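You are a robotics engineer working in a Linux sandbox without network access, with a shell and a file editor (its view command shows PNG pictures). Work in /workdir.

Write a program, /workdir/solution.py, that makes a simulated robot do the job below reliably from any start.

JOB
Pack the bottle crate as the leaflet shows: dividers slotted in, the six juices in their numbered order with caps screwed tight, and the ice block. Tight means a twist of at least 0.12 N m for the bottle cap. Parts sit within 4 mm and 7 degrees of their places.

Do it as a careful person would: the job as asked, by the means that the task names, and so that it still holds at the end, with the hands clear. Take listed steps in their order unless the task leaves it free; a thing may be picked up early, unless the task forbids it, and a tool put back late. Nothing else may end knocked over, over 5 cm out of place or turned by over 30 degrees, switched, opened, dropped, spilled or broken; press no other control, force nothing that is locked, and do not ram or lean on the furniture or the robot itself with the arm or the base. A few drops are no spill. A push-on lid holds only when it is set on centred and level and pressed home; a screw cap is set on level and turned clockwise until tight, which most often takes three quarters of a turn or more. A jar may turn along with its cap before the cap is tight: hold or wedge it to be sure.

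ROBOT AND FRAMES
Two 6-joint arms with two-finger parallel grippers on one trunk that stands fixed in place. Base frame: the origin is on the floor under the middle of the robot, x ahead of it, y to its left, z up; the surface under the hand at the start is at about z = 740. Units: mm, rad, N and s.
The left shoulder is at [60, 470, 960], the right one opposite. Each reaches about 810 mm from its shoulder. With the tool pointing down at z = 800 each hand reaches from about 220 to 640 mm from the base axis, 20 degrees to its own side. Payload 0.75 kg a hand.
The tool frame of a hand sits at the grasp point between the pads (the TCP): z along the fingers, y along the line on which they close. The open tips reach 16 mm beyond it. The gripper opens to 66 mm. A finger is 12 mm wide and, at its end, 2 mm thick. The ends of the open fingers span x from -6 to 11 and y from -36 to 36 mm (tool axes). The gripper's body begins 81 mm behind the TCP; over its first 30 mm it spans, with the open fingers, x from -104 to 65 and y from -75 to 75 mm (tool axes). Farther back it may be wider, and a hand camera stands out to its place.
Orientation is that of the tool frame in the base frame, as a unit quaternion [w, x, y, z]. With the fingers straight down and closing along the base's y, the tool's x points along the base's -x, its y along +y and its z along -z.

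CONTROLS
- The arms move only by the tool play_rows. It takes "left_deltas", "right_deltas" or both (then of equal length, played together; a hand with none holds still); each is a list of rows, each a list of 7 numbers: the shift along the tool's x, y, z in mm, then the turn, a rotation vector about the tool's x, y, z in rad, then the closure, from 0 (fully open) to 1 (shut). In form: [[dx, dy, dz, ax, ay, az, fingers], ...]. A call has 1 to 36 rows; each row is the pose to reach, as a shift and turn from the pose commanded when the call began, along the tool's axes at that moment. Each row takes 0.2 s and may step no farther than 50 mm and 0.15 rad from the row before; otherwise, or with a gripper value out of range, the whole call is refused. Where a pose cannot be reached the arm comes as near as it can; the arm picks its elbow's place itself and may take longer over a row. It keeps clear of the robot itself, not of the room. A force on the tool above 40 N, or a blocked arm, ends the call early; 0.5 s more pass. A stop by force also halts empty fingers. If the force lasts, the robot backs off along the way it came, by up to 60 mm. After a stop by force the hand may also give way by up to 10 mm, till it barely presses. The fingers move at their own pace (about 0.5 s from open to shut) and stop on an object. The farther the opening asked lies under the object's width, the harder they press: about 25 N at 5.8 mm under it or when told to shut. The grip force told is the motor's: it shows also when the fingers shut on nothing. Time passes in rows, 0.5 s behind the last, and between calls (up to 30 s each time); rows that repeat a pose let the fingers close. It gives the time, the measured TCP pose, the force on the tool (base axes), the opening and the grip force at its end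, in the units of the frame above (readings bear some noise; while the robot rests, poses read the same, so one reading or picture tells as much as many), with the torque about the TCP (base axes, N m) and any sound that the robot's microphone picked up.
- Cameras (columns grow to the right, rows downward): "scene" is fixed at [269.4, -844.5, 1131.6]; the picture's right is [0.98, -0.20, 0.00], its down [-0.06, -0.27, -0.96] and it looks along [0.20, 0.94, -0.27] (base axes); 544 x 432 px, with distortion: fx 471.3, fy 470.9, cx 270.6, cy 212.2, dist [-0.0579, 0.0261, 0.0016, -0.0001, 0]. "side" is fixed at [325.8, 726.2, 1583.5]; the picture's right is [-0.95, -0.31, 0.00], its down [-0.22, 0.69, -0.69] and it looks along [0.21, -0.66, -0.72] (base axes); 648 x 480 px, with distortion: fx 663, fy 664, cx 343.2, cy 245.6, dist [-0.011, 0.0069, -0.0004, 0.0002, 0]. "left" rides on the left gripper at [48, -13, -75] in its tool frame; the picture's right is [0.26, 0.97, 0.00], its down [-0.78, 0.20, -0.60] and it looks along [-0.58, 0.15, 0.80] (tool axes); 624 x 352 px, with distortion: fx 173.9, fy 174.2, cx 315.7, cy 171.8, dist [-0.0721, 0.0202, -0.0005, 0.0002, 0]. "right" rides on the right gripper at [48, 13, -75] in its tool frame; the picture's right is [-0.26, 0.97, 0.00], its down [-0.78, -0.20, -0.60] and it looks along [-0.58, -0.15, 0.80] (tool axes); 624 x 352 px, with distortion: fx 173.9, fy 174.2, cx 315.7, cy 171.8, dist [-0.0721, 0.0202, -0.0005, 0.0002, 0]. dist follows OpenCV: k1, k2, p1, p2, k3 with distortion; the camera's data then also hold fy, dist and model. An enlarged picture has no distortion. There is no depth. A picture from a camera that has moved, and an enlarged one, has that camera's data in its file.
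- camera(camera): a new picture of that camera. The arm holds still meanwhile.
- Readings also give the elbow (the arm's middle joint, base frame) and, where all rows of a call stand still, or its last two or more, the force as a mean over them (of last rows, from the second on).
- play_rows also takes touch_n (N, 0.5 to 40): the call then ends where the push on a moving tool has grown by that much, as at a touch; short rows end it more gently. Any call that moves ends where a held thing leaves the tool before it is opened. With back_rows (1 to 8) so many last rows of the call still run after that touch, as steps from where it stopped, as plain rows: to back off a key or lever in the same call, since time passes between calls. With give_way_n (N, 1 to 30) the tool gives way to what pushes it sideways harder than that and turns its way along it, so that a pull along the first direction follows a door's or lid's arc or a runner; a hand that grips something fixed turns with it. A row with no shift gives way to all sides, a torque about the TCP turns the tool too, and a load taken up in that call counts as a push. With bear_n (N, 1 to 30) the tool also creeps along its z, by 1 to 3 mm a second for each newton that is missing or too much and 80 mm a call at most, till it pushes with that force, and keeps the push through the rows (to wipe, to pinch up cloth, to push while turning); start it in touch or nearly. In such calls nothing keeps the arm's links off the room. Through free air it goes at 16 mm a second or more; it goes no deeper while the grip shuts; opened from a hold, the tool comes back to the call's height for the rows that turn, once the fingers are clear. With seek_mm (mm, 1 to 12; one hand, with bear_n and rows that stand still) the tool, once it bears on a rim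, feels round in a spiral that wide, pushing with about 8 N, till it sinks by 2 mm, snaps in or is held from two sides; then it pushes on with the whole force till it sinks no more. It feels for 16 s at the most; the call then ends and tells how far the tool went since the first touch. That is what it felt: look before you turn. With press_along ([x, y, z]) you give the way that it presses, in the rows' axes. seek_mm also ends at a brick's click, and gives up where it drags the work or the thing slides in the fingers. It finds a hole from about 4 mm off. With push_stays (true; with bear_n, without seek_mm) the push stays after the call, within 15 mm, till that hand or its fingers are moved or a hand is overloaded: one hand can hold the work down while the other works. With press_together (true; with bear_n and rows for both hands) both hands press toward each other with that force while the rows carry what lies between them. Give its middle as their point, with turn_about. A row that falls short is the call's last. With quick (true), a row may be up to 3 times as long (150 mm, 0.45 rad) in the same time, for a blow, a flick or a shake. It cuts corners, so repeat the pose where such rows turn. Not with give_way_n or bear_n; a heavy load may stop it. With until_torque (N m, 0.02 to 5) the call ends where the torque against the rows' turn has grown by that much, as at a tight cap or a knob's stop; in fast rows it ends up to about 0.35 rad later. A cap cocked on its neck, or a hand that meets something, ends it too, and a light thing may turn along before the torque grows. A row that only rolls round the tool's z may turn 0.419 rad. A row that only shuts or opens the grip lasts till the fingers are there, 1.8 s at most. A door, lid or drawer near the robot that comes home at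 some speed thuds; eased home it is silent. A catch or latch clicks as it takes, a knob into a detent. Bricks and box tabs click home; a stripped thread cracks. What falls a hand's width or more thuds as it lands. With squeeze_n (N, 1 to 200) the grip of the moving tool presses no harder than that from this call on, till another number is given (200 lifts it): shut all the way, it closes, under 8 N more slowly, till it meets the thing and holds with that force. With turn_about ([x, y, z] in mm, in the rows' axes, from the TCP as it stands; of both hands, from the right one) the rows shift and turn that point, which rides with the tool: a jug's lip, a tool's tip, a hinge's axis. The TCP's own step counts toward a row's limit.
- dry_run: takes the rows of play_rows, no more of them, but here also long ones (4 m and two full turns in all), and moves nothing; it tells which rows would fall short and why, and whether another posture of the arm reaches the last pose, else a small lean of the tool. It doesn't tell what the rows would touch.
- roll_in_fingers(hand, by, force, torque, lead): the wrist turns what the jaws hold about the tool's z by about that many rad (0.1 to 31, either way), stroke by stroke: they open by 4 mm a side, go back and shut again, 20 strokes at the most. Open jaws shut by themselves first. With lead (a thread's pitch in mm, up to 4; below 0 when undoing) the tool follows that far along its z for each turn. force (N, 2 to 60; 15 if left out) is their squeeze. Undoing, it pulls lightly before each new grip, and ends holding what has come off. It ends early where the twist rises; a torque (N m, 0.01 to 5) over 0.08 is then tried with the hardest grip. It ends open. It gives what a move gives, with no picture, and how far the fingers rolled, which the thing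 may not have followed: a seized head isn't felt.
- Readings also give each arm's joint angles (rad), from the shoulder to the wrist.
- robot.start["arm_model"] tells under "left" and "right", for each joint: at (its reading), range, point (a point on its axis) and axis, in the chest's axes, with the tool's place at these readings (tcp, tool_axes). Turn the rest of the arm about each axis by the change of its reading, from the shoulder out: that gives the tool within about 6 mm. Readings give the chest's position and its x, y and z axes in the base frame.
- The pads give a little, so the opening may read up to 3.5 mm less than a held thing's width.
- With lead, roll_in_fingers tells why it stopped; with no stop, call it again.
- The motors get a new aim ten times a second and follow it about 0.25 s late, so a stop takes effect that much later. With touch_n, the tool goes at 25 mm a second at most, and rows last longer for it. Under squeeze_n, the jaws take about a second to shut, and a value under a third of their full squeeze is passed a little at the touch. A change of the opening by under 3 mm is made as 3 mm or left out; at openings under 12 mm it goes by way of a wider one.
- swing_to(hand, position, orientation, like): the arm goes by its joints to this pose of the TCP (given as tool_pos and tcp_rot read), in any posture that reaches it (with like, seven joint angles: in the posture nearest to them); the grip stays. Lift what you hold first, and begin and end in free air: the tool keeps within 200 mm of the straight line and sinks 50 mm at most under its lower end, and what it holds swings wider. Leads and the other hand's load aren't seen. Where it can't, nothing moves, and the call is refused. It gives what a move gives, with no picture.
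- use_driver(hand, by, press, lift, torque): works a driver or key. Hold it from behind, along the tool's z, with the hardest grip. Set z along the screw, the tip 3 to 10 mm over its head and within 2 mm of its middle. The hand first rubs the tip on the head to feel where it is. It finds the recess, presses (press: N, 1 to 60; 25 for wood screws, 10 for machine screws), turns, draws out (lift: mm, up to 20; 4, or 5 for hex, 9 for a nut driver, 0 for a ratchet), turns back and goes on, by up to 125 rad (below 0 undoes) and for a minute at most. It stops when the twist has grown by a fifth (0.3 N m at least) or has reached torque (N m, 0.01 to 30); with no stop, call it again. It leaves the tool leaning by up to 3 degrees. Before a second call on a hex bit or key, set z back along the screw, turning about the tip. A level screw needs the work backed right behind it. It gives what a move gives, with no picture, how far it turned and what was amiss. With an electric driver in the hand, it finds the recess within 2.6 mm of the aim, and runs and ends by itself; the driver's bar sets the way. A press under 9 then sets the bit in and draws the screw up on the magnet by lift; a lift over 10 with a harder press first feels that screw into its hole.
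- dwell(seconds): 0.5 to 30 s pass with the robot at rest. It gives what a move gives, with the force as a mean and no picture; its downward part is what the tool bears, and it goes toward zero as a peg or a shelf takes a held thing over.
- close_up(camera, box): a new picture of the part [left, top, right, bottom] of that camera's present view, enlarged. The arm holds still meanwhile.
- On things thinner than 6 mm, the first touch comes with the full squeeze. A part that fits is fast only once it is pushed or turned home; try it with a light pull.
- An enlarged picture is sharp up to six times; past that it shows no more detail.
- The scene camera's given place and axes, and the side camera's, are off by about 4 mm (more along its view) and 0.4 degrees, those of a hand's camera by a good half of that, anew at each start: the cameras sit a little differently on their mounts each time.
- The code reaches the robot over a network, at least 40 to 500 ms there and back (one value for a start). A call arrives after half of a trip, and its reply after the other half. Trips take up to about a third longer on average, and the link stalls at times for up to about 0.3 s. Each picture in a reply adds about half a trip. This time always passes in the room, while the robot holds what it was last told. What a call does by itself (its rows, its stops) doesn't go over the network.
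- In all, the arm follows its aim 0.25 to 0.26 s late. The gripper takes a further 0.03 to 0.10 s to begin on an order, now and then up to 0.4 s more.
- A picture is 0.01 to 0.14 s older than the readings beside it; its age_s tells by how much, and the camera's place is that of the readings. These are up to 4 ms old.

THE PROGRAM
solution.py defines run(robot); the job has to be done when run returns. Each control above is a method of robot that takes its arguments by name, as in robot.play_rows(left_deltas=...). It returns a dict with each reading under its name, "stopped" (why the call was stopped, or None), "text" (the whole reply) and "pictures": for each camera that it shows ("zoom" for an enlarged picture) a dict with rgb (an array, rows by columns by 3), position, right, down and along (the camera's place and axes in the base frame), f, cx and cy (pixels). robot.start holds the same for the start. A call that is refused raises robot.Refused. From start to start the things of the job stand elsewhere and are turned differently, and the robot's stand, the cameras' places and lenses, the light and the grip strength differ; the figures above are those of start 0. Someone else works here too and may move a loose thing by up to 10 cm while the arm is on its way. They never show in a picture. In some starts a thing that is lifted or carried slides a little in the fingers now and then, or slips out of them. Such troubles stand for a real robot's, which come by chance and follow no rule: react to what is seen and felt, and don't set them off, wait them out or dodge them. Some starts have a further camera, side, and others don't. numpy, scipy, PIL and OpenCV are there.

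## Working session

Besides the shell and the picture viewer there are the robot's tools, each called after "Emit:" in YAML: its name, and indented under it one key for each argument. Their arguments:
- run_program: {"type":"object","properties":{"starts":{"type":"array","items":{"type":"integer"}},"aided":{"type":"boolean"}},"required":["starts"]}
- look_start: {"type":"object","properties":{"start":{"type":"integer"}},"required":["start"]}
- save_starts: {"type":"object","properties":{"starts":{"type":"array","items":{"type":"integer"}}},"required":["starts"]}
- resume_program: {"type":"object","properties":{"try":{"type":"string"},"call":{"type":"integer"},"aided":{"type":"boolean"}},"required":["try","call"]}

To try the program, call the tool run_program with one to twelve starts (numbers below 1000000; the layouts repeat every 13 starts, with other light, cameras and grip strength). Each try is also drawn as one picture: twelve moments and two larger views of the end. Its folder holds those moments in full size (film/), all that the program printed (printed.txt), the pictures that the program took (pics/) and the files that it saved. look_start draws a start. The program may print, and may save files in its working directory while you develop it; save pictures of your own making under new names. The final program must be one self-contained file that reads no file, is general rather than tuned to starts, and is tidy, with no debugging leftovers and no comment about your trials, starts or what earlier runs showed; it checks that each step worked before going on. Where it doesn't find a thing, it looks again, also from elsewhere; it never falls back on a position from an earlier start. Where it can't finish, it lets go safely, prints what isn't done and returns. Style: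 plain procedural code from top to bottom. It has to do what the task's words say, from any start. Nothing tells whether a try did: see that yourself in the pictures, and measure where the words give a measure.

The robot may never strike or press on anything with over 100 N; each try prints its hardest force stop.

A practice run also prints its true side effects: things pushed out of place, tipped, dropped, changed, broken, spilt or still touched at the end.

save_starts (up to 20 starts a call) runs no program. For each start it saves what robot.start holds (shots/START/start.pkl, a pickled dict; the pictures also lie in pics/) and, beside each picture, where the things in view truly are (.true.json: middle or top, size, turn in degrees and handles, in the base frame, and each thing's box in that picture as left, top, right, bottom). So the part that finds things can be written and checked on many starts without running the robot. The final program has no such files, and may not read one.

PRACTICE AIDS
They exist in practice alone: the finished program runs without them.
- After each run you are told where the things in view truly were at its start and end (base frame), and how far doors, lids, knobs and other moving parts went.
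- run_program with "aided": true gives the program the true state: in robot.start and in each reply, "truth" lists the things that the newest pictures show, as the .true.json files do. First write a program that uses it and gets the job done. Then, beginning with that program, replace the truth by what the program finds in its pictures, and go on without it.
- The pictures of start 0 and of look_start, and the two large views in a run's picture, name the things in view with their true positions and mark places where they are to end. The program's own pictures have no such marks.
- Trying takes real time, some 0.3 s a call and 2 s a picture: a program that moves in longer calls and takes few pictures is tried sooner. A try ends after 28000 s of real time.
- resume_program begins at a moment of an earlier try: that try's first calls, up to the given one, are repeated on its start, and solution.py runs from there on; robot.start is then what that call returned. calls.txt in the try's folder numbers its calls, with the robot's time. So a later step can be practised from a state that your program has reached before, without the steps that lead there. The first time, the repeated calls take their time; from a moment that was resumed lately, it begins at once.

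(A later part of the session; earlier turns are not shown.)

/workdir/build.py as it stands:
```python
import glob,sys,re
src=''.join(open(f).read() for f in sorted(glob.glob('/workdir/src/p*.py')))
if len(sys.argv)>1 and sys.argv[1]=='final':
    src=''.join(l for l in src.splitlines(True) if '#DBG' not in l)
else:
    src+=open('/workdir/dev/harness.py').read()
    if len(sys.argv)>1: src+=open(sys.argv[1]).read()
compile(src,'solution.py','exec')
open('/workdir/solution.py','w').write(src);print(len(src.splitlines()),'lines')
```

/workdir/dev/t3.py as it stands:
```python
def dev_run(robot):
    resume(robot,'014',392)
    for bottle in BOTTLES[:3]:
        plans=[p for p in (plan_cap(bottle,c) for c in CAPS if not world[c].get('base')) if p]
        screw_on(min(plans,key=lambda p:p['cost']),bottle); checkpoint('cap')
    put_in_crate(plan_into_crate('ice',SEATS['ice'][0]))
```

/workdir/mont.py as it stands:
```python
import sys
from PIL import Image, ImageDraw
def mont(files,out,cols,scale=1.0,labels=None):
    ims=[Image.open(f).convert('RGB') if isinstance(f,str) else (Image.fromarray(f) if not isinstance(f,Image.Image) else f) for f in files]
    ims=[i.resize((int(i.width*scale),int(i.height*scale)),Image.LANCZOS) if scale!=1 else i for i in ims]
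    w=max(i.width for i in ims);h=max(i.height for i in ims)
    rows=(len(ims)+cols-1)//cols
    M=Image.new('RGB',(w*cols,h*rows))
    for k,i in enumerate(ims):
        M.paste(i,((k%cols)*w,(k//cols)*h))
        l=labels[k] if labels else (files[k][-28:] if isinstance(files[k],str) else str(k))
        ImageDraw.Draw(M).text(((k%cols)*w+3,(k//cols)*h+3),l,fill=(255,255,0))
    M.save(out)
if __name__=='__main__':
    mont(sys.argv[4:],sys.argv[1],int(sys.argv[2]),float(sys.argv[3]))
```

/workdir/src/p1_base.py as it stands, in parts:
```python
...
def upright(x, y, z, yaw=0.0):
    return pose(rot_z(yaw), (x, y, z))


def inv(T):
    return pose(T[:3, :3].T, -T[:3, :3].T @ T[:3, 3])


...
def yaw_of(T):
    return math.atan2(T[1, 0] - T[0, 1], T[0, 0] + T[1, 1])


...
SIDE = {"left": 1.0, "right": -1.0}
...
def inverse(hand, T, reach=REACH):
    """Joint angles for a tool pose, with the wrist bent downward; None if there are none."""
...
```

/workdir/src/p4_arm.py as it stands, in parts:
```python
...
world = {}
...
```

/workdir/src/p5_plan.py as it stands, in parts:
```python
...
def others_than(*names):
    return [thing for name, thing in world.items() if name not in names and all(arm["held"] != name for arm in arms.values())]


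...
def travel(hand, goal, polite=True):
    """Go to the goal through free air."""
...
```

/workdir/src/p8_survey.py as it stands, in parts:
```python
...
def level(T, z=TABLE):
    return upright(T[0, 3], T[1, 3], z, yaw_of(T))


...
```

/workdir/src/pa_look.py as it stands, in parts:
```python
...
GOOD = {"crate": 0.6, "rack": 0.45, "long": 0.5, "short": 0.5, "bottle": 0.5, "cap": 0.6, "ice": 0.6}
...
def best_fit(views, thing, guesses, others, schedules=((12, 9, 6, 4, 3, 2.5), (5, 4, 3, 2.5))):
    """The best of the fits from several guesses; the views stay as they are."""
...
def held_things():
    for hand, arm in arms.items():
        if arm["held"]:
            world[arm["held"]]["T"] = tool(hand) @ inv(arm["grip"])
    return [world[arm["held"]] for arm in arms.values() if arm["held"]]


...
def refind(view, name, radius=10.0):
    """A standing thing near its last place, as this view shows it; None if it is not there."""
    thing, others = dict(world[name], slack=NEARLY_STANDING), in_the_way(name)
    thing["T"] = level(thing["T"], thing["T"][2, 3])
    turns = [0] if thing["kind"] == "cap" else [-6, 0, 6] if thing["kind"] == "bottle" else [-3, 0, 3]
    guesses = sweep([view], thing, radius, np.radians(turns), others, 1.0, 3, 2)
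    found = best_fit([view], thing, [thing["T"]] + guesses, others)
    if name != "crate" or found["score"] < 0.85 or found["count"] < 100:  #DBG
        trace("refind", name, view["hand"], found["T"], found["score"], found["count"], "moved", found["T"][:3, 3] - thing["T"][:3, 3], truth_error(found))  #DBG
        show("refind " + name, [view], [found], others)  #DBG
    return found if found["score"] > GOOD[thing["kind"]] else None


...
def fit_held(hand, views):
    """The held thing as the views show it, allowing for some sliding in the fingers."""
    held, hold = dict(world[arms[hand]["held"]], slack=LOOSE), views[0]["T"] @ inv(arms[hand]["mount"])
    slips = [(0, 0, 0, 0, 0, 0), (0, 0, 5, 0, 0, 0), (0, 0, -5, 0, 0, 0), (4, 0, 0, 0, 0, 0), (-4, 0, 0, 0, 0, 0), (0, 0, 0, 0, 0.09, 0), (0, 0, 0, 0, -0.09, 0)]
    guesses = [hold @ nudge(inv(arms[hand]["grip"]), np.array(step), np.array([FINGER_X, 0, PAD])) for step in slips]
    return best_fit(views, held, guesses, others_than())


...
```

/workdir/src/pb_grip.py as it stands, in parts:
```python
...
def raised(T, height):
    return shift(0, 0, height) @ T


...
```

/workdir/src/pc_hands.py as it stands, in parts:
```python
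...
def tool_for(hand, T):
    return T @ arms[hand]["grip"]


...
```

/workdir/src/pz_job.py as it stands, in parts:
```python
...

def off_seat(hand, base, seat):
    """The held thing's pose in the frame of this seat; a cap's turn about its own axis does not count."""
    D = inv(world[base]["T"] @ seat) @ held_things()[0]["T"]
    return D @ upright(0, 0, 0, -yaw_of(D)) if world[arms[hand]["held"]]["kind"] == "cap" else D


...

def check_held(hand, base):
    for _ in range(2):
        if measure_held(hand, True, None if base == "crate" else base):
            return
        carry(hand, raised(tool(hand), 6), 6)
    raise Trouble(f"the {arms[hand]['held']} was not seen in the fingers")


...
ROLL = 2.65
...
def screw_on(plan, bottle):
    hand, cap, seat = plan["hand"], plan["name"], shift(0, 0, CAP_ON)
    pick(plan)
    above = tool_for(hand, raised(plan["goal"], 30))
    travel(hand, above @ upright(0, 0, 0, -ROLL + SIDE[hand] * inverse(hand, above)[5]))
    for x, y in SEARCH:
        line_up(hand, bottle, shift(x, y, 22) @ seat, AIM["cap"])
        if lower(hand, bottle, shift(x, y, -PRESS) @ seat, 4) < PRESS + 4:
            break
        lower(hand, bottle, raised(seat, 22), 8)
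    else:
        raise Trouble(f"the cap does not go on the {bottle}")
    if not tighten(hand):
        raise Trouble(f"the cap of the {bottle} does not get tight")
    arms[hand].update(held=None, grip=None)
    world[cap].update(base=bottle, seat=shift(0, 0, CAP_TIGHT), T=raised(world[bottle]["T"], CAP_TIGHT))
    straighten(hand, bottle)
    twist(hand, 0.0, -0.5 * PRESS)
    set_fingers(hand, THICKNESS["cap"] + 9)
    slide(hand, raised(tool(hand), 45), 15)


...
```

```bash
cd /workdir && cat runs/019_start0/out.txt | grep -v " plan " | sed 's/\.0,/,/g;s/\.0]/]/g;s/  */ /g' | cut -c1-230 | head -90
```

```text
#394 t580 c2 refind cap 4 right <536.3 -215.7 742.0 y-1.4 t0.7> 0.94 108 moved [0.9 0.2 2.1] TRUE [536, -217, 748] y158.0 t0 err [0.2 1.3 2. ] 20.6
#398 t585 c2 at grip cap 4 [-0.9 0.1 -1. ] [-0.1 -0.2 0.1]
#399 t587 c2 shut cap 4 31.80 25.30
#406 t609 c4 held cap 4 [0.85, 0.84] 2 in hand [-1.3 -0.7 0.5] [-1.7 3.1 0.1] TRUE [288, 11, 902] y-16.0 t1 err [0.4 0.9 1.2] 20.6 TRUE [280, 7, 810] y-171.0 t0 err [0.3 0.3 1.1] 1.7
#406 t609 c4 line up [8.7 4.1 6.9] [ 0.4 -1.5 0. ]
#410 t614 c4 refind crate right <321.0 -58.1 741.0 y-80.3 t0.3> 0.77 210 moved [0. 0.2 0.4] TRUE [320, -59, 773] y-80.0 t0 err [1. 1.1 1. ] -0.3
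#411 t614 c5 held cap 4 [0.71, 0.79] 2 in hand [-0.9 -0.1 0.1] [0.3 2.3 0. ] TRUE [297, 17, 896] y-16.0 t2 err [0.3 1.1 0.8] 20.5 TRUE [280, 7, 810] y-171.0 t0 err [-0. 0.3 1.5] 2.2
#411 t614 c5 line up [19.2 8.1 0.1] [ 2.4 -5.5 -0. ]
#416 t618 c5 held cap 4 [0.85, 0.74] 2 in hand [ 1.9 0.8 -0.3] [ 1.7 -5.5 1. ] TRUE [315, 26, 901] y-16.0 t8 err [1.1 1.2 1.1] 19.5 TRUE [280, 7, 810] y-171.0 t0 err [0.7 1.1 1.2] -1.5
#416 t618 c5 line up [38.1 14.9 6.1] [ 4. -5.6 0. ]
#420 t623 c6 refind crate right <320.5 -58.1 741.3 y-80.4 t0.1> 0.84 91 moved [-0.4 -0.5 1.8] TRUE [320, -59, 773] y-80.0 t0 err [0.6 1. 1.3] -0.4
#420 t623 c6 held cap 4 [0.93, 0.75] 1 in hand [-0.1 -0.1 0.1] [ 0. -0.5 1.6] TRUE [353, 42, 904] y-16.0 t15 err [1.1 1.5 1.4] 18.1 TRUE [280, 7, 810] y-171.0 t0 err [-0.1 0.5 0.8] -5.4
#420 t623 c6 line up [78. 33.1 8.2] [ 7.6 -9.9 0. ]
#423 t629 c6 EXC Traceback (most recent call last):
 File "solution.py", line 2019, in run
 dev_run(robot)
 ~~~~~~~^^^^^^^
 File "solution.py", line 2030, in dev_run
 screw_on(min(plans,key=lambda p:p['cost']),bottle); checkpoint('cap')
 ~~~~~~~~^^^^^^^^^^^^^^^^^^^^^^^^^^^^^^^^^^^^^^^^^^
 File "solution.py", line 1939, in screw_on
 if lower(hand, bottle, shift(x, y, -PRESS) @ seat, 4) < PRESS + 4:
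 ~~~~~^^^^^^^^^^^^^^^^^^^^^^^^^^^^^^^^^^^^^^^^^^^^^
 File "solution.py", line 1797, in lower
 carry(hand, goal, step)
 ~~~~~^^^^^^^^^^^^^^^^^^
 File "solution.py", line 1535, in carry
 stopped = slide(hand, goal, step)
 File "solution.py", line 630, in slide
 raise Trouble(f"the {hand} arm does not reach")
<run_path>.Trouble: the right arm does not reach

#423 t629 c6 END
```

```bash
cd /workdir/runs/019_start0; ls *.jpg; python3 ../../mont.py ../../m.png 1 1.0 $(ls *fitcap*.jpg | head -2)
```

```text
o001_394_refindcap4.jpg
o002_406_fitcap4.jpg
o003_410_refindcrate.jpg
o004_411_fitcap4.jpg
o005_416_fitcap4.jpg
o006_420_refindcrate.jpg
o007_420_fitcap4.jpg
```

View /workdir/m.png

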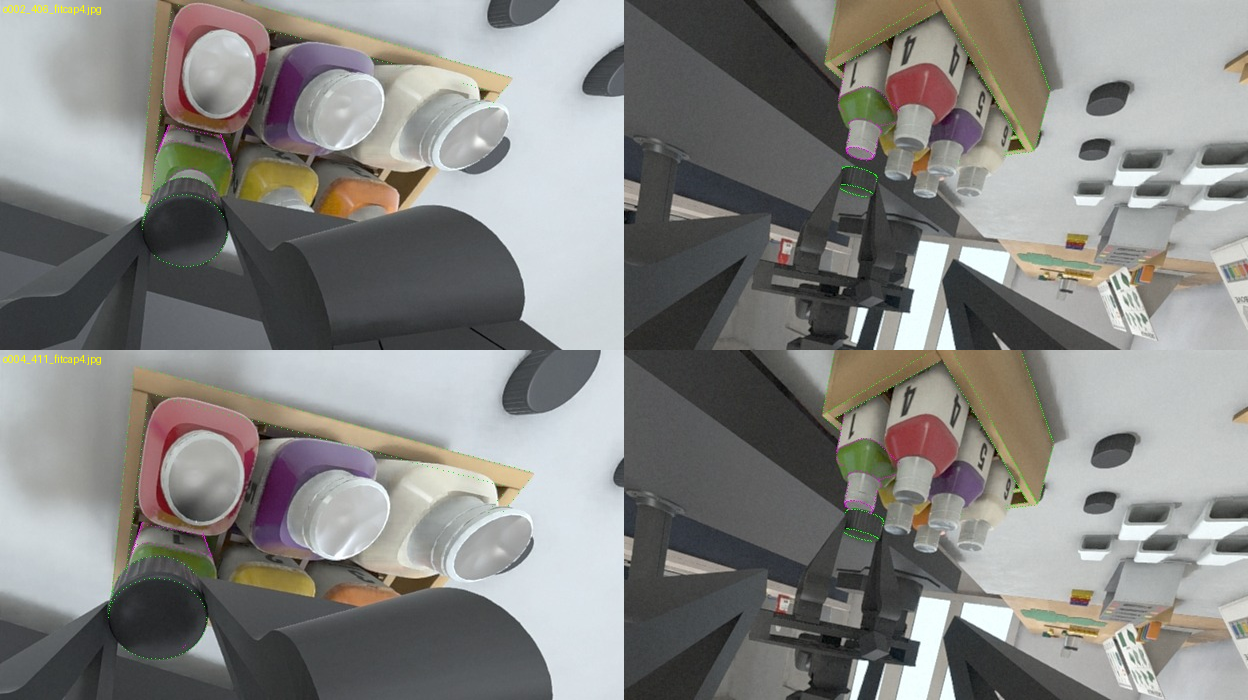

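```bash
cd /workdir && python3 - <<'E'
p='src/pa_look.py';s=open(p).read()
s=s.replace('''    return best_fit(views, held, guesses, others_than())
''','''    free = best_fit(views, held, guesses, others_than())
    if held["kind"] != "cap":
        return free
    untilted = best_fit(views, dict(held, slack=(2, 2, 2, 0.001, 0.001, 0.01)), guesses[:5], others_than())
    return free if free["score"] > untilted["score"] + 0.15 else untilted
''')
s=s.replace('''    return found if found["score"] > GOOD[thing["kind"]] else None
''','''    if found["score"] < GOOD[thing["kind"]]:
        return None
    return found if name == "crate" else dict(found, T=level(found["T"], found["T"][2, 3]))
''')
open(p,'w').write(s)
p='src/pz_job.py';s=open(p).read()
i=s.index('def off_seat(');j=s.index('def check_held(')
s=s[:i]+'''def seat_pose(hand, base, seat):
    """Where the held thing is to be; a cap keeps the turn about its axis that it has."""
    T, held = world[base]["T"] @ seat, held_things()[0]
    return T @ upright(0, 0, 0, yaw_of(inv(T) @ held["T"])) if held["kind"] == "cap" else T


def off_seat(hand, base, seat):
    return inv(seat_pose(hand, base, seat)) @ held_things()[0]["T"]


def hold_at(hand, base, seat):
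    return tool_for(hand, seat_pose(hand, base, seat))


'''+s[j:]
s=s.replace('''    travel(hand, above @ upright(0, 0, 0, -ROLL + SIDE[hand] * inverse(hand, above)[5]))
''','''    turn = -ROLL + SIDE[hand] * inverse(hand, above)[5]
    travel(hand, tool_for(hand, raised(plan["goal"], 30) @ upright(0, 0, 0, -turn)))
''')
open(p,'w').write(s)
E
python3 build.py dev/t3.py
```

```text
2041 lines
```

Emit:
resume_program:
  try: "014_start0"
  call: 392
  aided: true

```text
start 0: the program ran to its end; ended at 833 s after 173 calls; force stops 0; side effects: none; picture: runs/020_start0/film.png
truly, at the start (base frame, mm): bottle crate middle [534.0, 115.0, 773.0], turned -81.0 degrees; long divider middle [673.0, -109.0, 775.0], turned -97.0 degrees; short divider middle [601.0, -100.0, 775.0], turned -97.0 degrees; short divider middle [637.0, -104.0, 775.0], turned -97.0 degrees; ice block middle [375.0, 202.0, 784.0], turned 69.0 degrees; juice bottle middle [460.0, 304.0, 804.0], turned -113.0 degrees; juice bottle middle [659.0, 149.0, 804.0], turned -120.0 degrees; juice bottle middle [662.0, 376.0, 804.0], turned 92.0 degrees; juice bottle middle [623.0, 304.0, 804.0], turned -6.0 degrees; juice bottle middle [303.0, 249.0, 804.0], turned -87.0 degrees; juice bottle middle [552.0, 287.0, 804.0], turned -13.0 degrees; bottle cap middle [452.0, -168.0, 748.0], turned -1.0 degrees; bottle cap middle [372.0, -19.0, 748.0], turned 37.0 degrees; bottle cap middle [361.0, 62.0, 748.0], turned 12.0 degrees; bottle cap middle [678.0, -262.0, 748.0], turned -79.0 degrees; bottle cap middle [536.0, -217.0, 748.0], turned 158.0 degrees
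truly, at the end (base frame, mm): bottle crate middle [320.0, -59.0, 773.0], turned -81.0 degrees; long divider middle [318.0, -43.0, 775.0], turned -81.0 degrees; short divider middle [322.0, -70.0, 775.0], turned -171.0 degrees; short divider middle [313.0, -16.0, 775.0], turned -171.0 degrees; ice block middle [375.0, 202.0, 784.0], turned 69.0 degrees; juice bottle middle [281.0, 6.0, 810.0], turned -171.0 degrees; juice bottle middle [289.0, -49.0, 810.0], turned -163.0 degrees; juice bottle middle [299.0, -104.0, 810.0], turned 10.0 degrees; juice bottle middle [337.0, 15.0, 810.0], turned -81.0 degrees; juice bottle middle [344.0, -39.0, 810.0], turned -77.0 degrees; juice bottle middle [355.0, -94.0, 810.0], turned 11.0 degrees; bottle cap middle [452.0, -168.0, 748.0], turned -1.0 degrees; bottle cap middle [289.0, -49.0, 869.0], turned 116.0 degrees; bottle cap middle [252.0, -240.0, 748.0], turned 103.0 degrees; bottle cap middle [678.0, -262.0, 748.0], turned -79.0 degrees; bottle cap middle [281.0, 6.0, 869.0], turned 4.0 degrees
EXC EATS['ice'][0]))
    ~~~~~~~~~~~~^^^^^^^^^^^^^^^^^^^^^^^^^^^^^^^^^^^^^^^^
  File "solution.py", line 1845, in put_in_crate
    name, hand, seat = plan["name"], plan["hand"], inv(world["crate"]["T"]) @ plan["goal"]
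                       ~~~~^^^^^^^^
TypeError: 'NoneType' object is not subscriptable
```

```bash
cd /workdir && cat > o.sh <<'E'
#!/bin/bash
# usage: o.sh run [grep -v pattern]
grep -vE "${2:-XXXX}" /workdir/runs/$1/out.txt | sed -E 's/\.0,/,/g;s/\.0]/]/g;s/ +/ /g;s/\[ /[/g;s/ c[0-9]+ / /' | cut -c1-${3:-200}
E
chmod +x o.sh; ./o.sh 020_start0 " plan |refind crate" | head -100
```

```text
#394 t580 refind cap 4 right <536.5 -215.7 742.1 y-1.0 t0.7> 0.94 107 moved [1.1 0.2 2.1] TRUE [536, -217, 748] y158.0 t0 err [0.4 1.3 2.1] 21.0
#397 t584 at grip cap 4 [0.5 0.3 0.5] [-0.2 0.1 -0.1]
#398 t586 shut cap 4 31.40 24.40
#405 t608 held cap 4 [0.74, 0.8] 2 in hand [-0.2 -0.2 0.3] [0. -0. 0.] TRUE [284, 9, 902] y-15.0 t1 err [0.7 1.3 0.3] 20.3 TRUE [280, 7, 810] y-171.0 t0 err [0.8 0.9 0.6] -0.1
#405 t608 line up [-2.3 -2.3 6.9] [0.3 0.1 0. ]
#410 t612 held cap 4 [0.76, 0.8] 2 in hand [-0. -0. -0.] [0. 0. 0.] TRUE [282, 7, 896] y-15.0 t1 err [0.9 1. 0.6] 20.3 TRUE [280, 7, 810] y-171.0 t0 err [0.8 1. 0.9] -0.3
#410 t612 line up [-0.5 -0.2 0.6] [-0.1 0.2 -0. ]
#411 t616 lowered 114.00 [0.9 1. 4.9] [0.1, 1.6, 9.3]
#421 t632 shut cap 4 31.80 24.80
#442 t660 shut cap 4 31.80 25.30
#454 t674 tight 12.80 [0, 0.02, 0.02, 0.03, 0.05, 0.06, 0.08, 0.07, 0.09, 0.07, 0.04, 0.06, 0.03, 0.09, 0.07, 0.05, 0.06, 0.06, 0.05, 0.05, 0.05, 0.06, 0.07, 0.07, 0.07, 0.05, 0.18, 0.23, 0.15, 0.25, 
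#456 t674 twist bottle 1 2 0.76 161 0.98 -18.76 TRUE [281, 7, 810] y171.0 t0 err [0. 0.5 2.2] -0.1
#459 t677 twist bottle 1 2 0.80 204 0.95 2.85 TRUE [280, 7, 810] y-168.0 t0 err [0.2 -0.1 1.2] 0.4
#459 t677 back -0.01 21.72 lost 0.10
#462 t679 twist bottle 1 2 0.82 190 0.98 1.11 TRUE [281, 6, 810] y-171.0 t0 err [-0.5 0.4 1.3] 1.6
#462 t679 back 0.07 18.22 lost -1.66
#465 t684 CHECKPOINT cap
#468 t690 refind cap 1 right <370.0 -239.1 741.1 y0.1 t0.7> 0.88 107 moved [-0.4 -0.2 1.1] TRUE [371, -240, 748] y31.0 t0 err [-1.1 0.8 1.1] -30.9
#472 t695 at grip cap 1 [-1. 0.4 -0.6] [-0.2 -0.3 0.1]
#473 t696 shut cap 1 32.00 24.90
#478 t706 held cap 1 [0.73, 0.74] 2 in hand [0.3 0.1 -1.6] [0. -0. -0.] TRUE [292, -49, 903] y-161.0 t1 err [1. 0.2 1.9] -31.1 TRUE [290, -48, 810] y-170.0 t0 err [0.9 0.2 1.6] 4.7
#478 t706 line up [-2.2 -0. 8.1] [-0.1 -0.3 0. ]
#483 t711 held cap 1 [0.71, 0.76] 2 in hand [-0.6 -0.4 0.7] [0. 0. -0.] TRUE [291, -49, 895] y-161.0 t1 err [0.3 1.2 1.3] -31.1 TRUE [290, -48, 810] y-170.0 t0 err [1. 0.4 1.8] 3.4
#483 t711 line up [0.6 -0.1 -0.5] [-0.4 0.6 -0. ]
#484 t714 lowered 114.00 [0.1 1.6 4.5] [-0.2, 0.2, 10.9]
#494 t732 shut cap 1 31.60 24.40
#505 t746 tight 8.40 [0, 0.07, 0.03, 0.07, 0.05, 0.07, 0.04, 0.08, 0.05, 0.04, 0.06, 0.1, 0.21, 0.25, 0.24, 0.39] z 880.84 [0.5, 0, 4.6]
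#506 t746 twist bottle 2 1 0.71 104 0.79 -17.84 TRUE [290, -48, 810] y169.0 t0 err [-0.3 -0. 0.6] 2.8
#508 t748 twist bottle 2 1 0.82 99 1.08 -7.07 TRUE [289, -49, 810] y-170.0 t0 err [-0.6 0.4 1.4] -7.2
#508 t748 back -0.03 20.40 lost 9.63
#510 t750 twist bottle 2 1 0.75 110 0.93 -1.30 TRUE [289, -50, 810] y-162.0 t0 err [-1.8 1.5 1.2] -9.6
#510 t750 back -0.04 28.59 lost 12.05
#513 t755 CHECKPOINT cap
#516 t760 refind cap 5 right <450.1 -279.9 741.6 y-2.0 t0.6> 0.93 107 moved [-0.7 -0.4 1.6] TRUE [452, -168, 748] y-1.0 t0 err [-1.9 -111.9 1.6] -1.0
#520 t765 at grip cap 5 [-0.8 -1. -1. ] [0.2 -0.4 0.1]
#521 t767 shut cap 5 32.00 25.20
#526 t776 held cap 5 [0.82, 0.73] 2 in hand [-0.5 0. -1. ] [0. -0. -0.] TRUE [289, -49, 869] y116.0 t0 err [8.8 -52.9 37. ] 46.0 TRUE [299, -103, 810] y10.0 t0 err [0.5 -0. 1.3] 0.2
#526 t776 line up [1.6 -1. 9.5] [-0.2 -0.3 -0. ]
#531 t781 held cap 5 [0.88, 0.78] 2 in hand [0. -0.1 0.1] [0. -0. -0.] TRUE [289, -49, 869] y116.0 t0 err [10.2 -54.5 27.5] 45.9 TRUE [299, -103, 810] y10.0 t0 err [0.5 -0.2 1.4] 3.0
#531 t781 line up [0.8 0.1 -0.1] [-0.6 0. -0. ]
#532 t784 lowered 114.00 [0.5 0.1 4.8] [-1, -0.2, 8]
#542 t801 shut cap 5 31.80 24.70
#555 t817 tight 8.40 [0, 0.03, 0.02, 0.04, 0.07, 0.03, 0.06, 0.07, 0.05, 0.04, 0.05, 0.16, 0.13, 0.18, 0.22, 0.24, 0.25, 0.36] z 880.49 [-1, 0, 4.8]
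#558 t823 twist bottle 3 2 0.68 179 0.98 -15.92 TRUE [299, -103, 810] y-10.0 t0 err [-0.2 0.8 1.3] 3.6
#562 t828 twist bottle 3 2 0.76 199 0.81 -1.35 TRUE [299, -104, 810] y10.0 t0 err [-1.3 -0.1 -0.1] -1.8
#562 t828 back -0.03 19.82 lost 5.25
#565 t833 CHECKPOINT cap
#565 t833 EXC Traceback (most recent call last):
 File "solution.py", line 2029, in run
 dev_run(robot)
 ~~~~~~~^^^^^^^
 File "solution.py", line 2041, in dev_run
 put_in_crate(plan_into_crate('ice',SEATS['ice'][0]))
 ~~~~~~~~~~~~^^^^^^^^^^^^^^^^^^^^^^^^^^^^^^^^^^^^^^^^
 File "solution.py", line 1845, in put_in_crate
 name, hand, seat = plan["name"], plan["hand"], inv(world["crate"]["T"]) @ plan["goal"]
 ~~~~^^^^^^^^
TypeError: 'NoneType' object is not subscriptable

#565 t833 END
```

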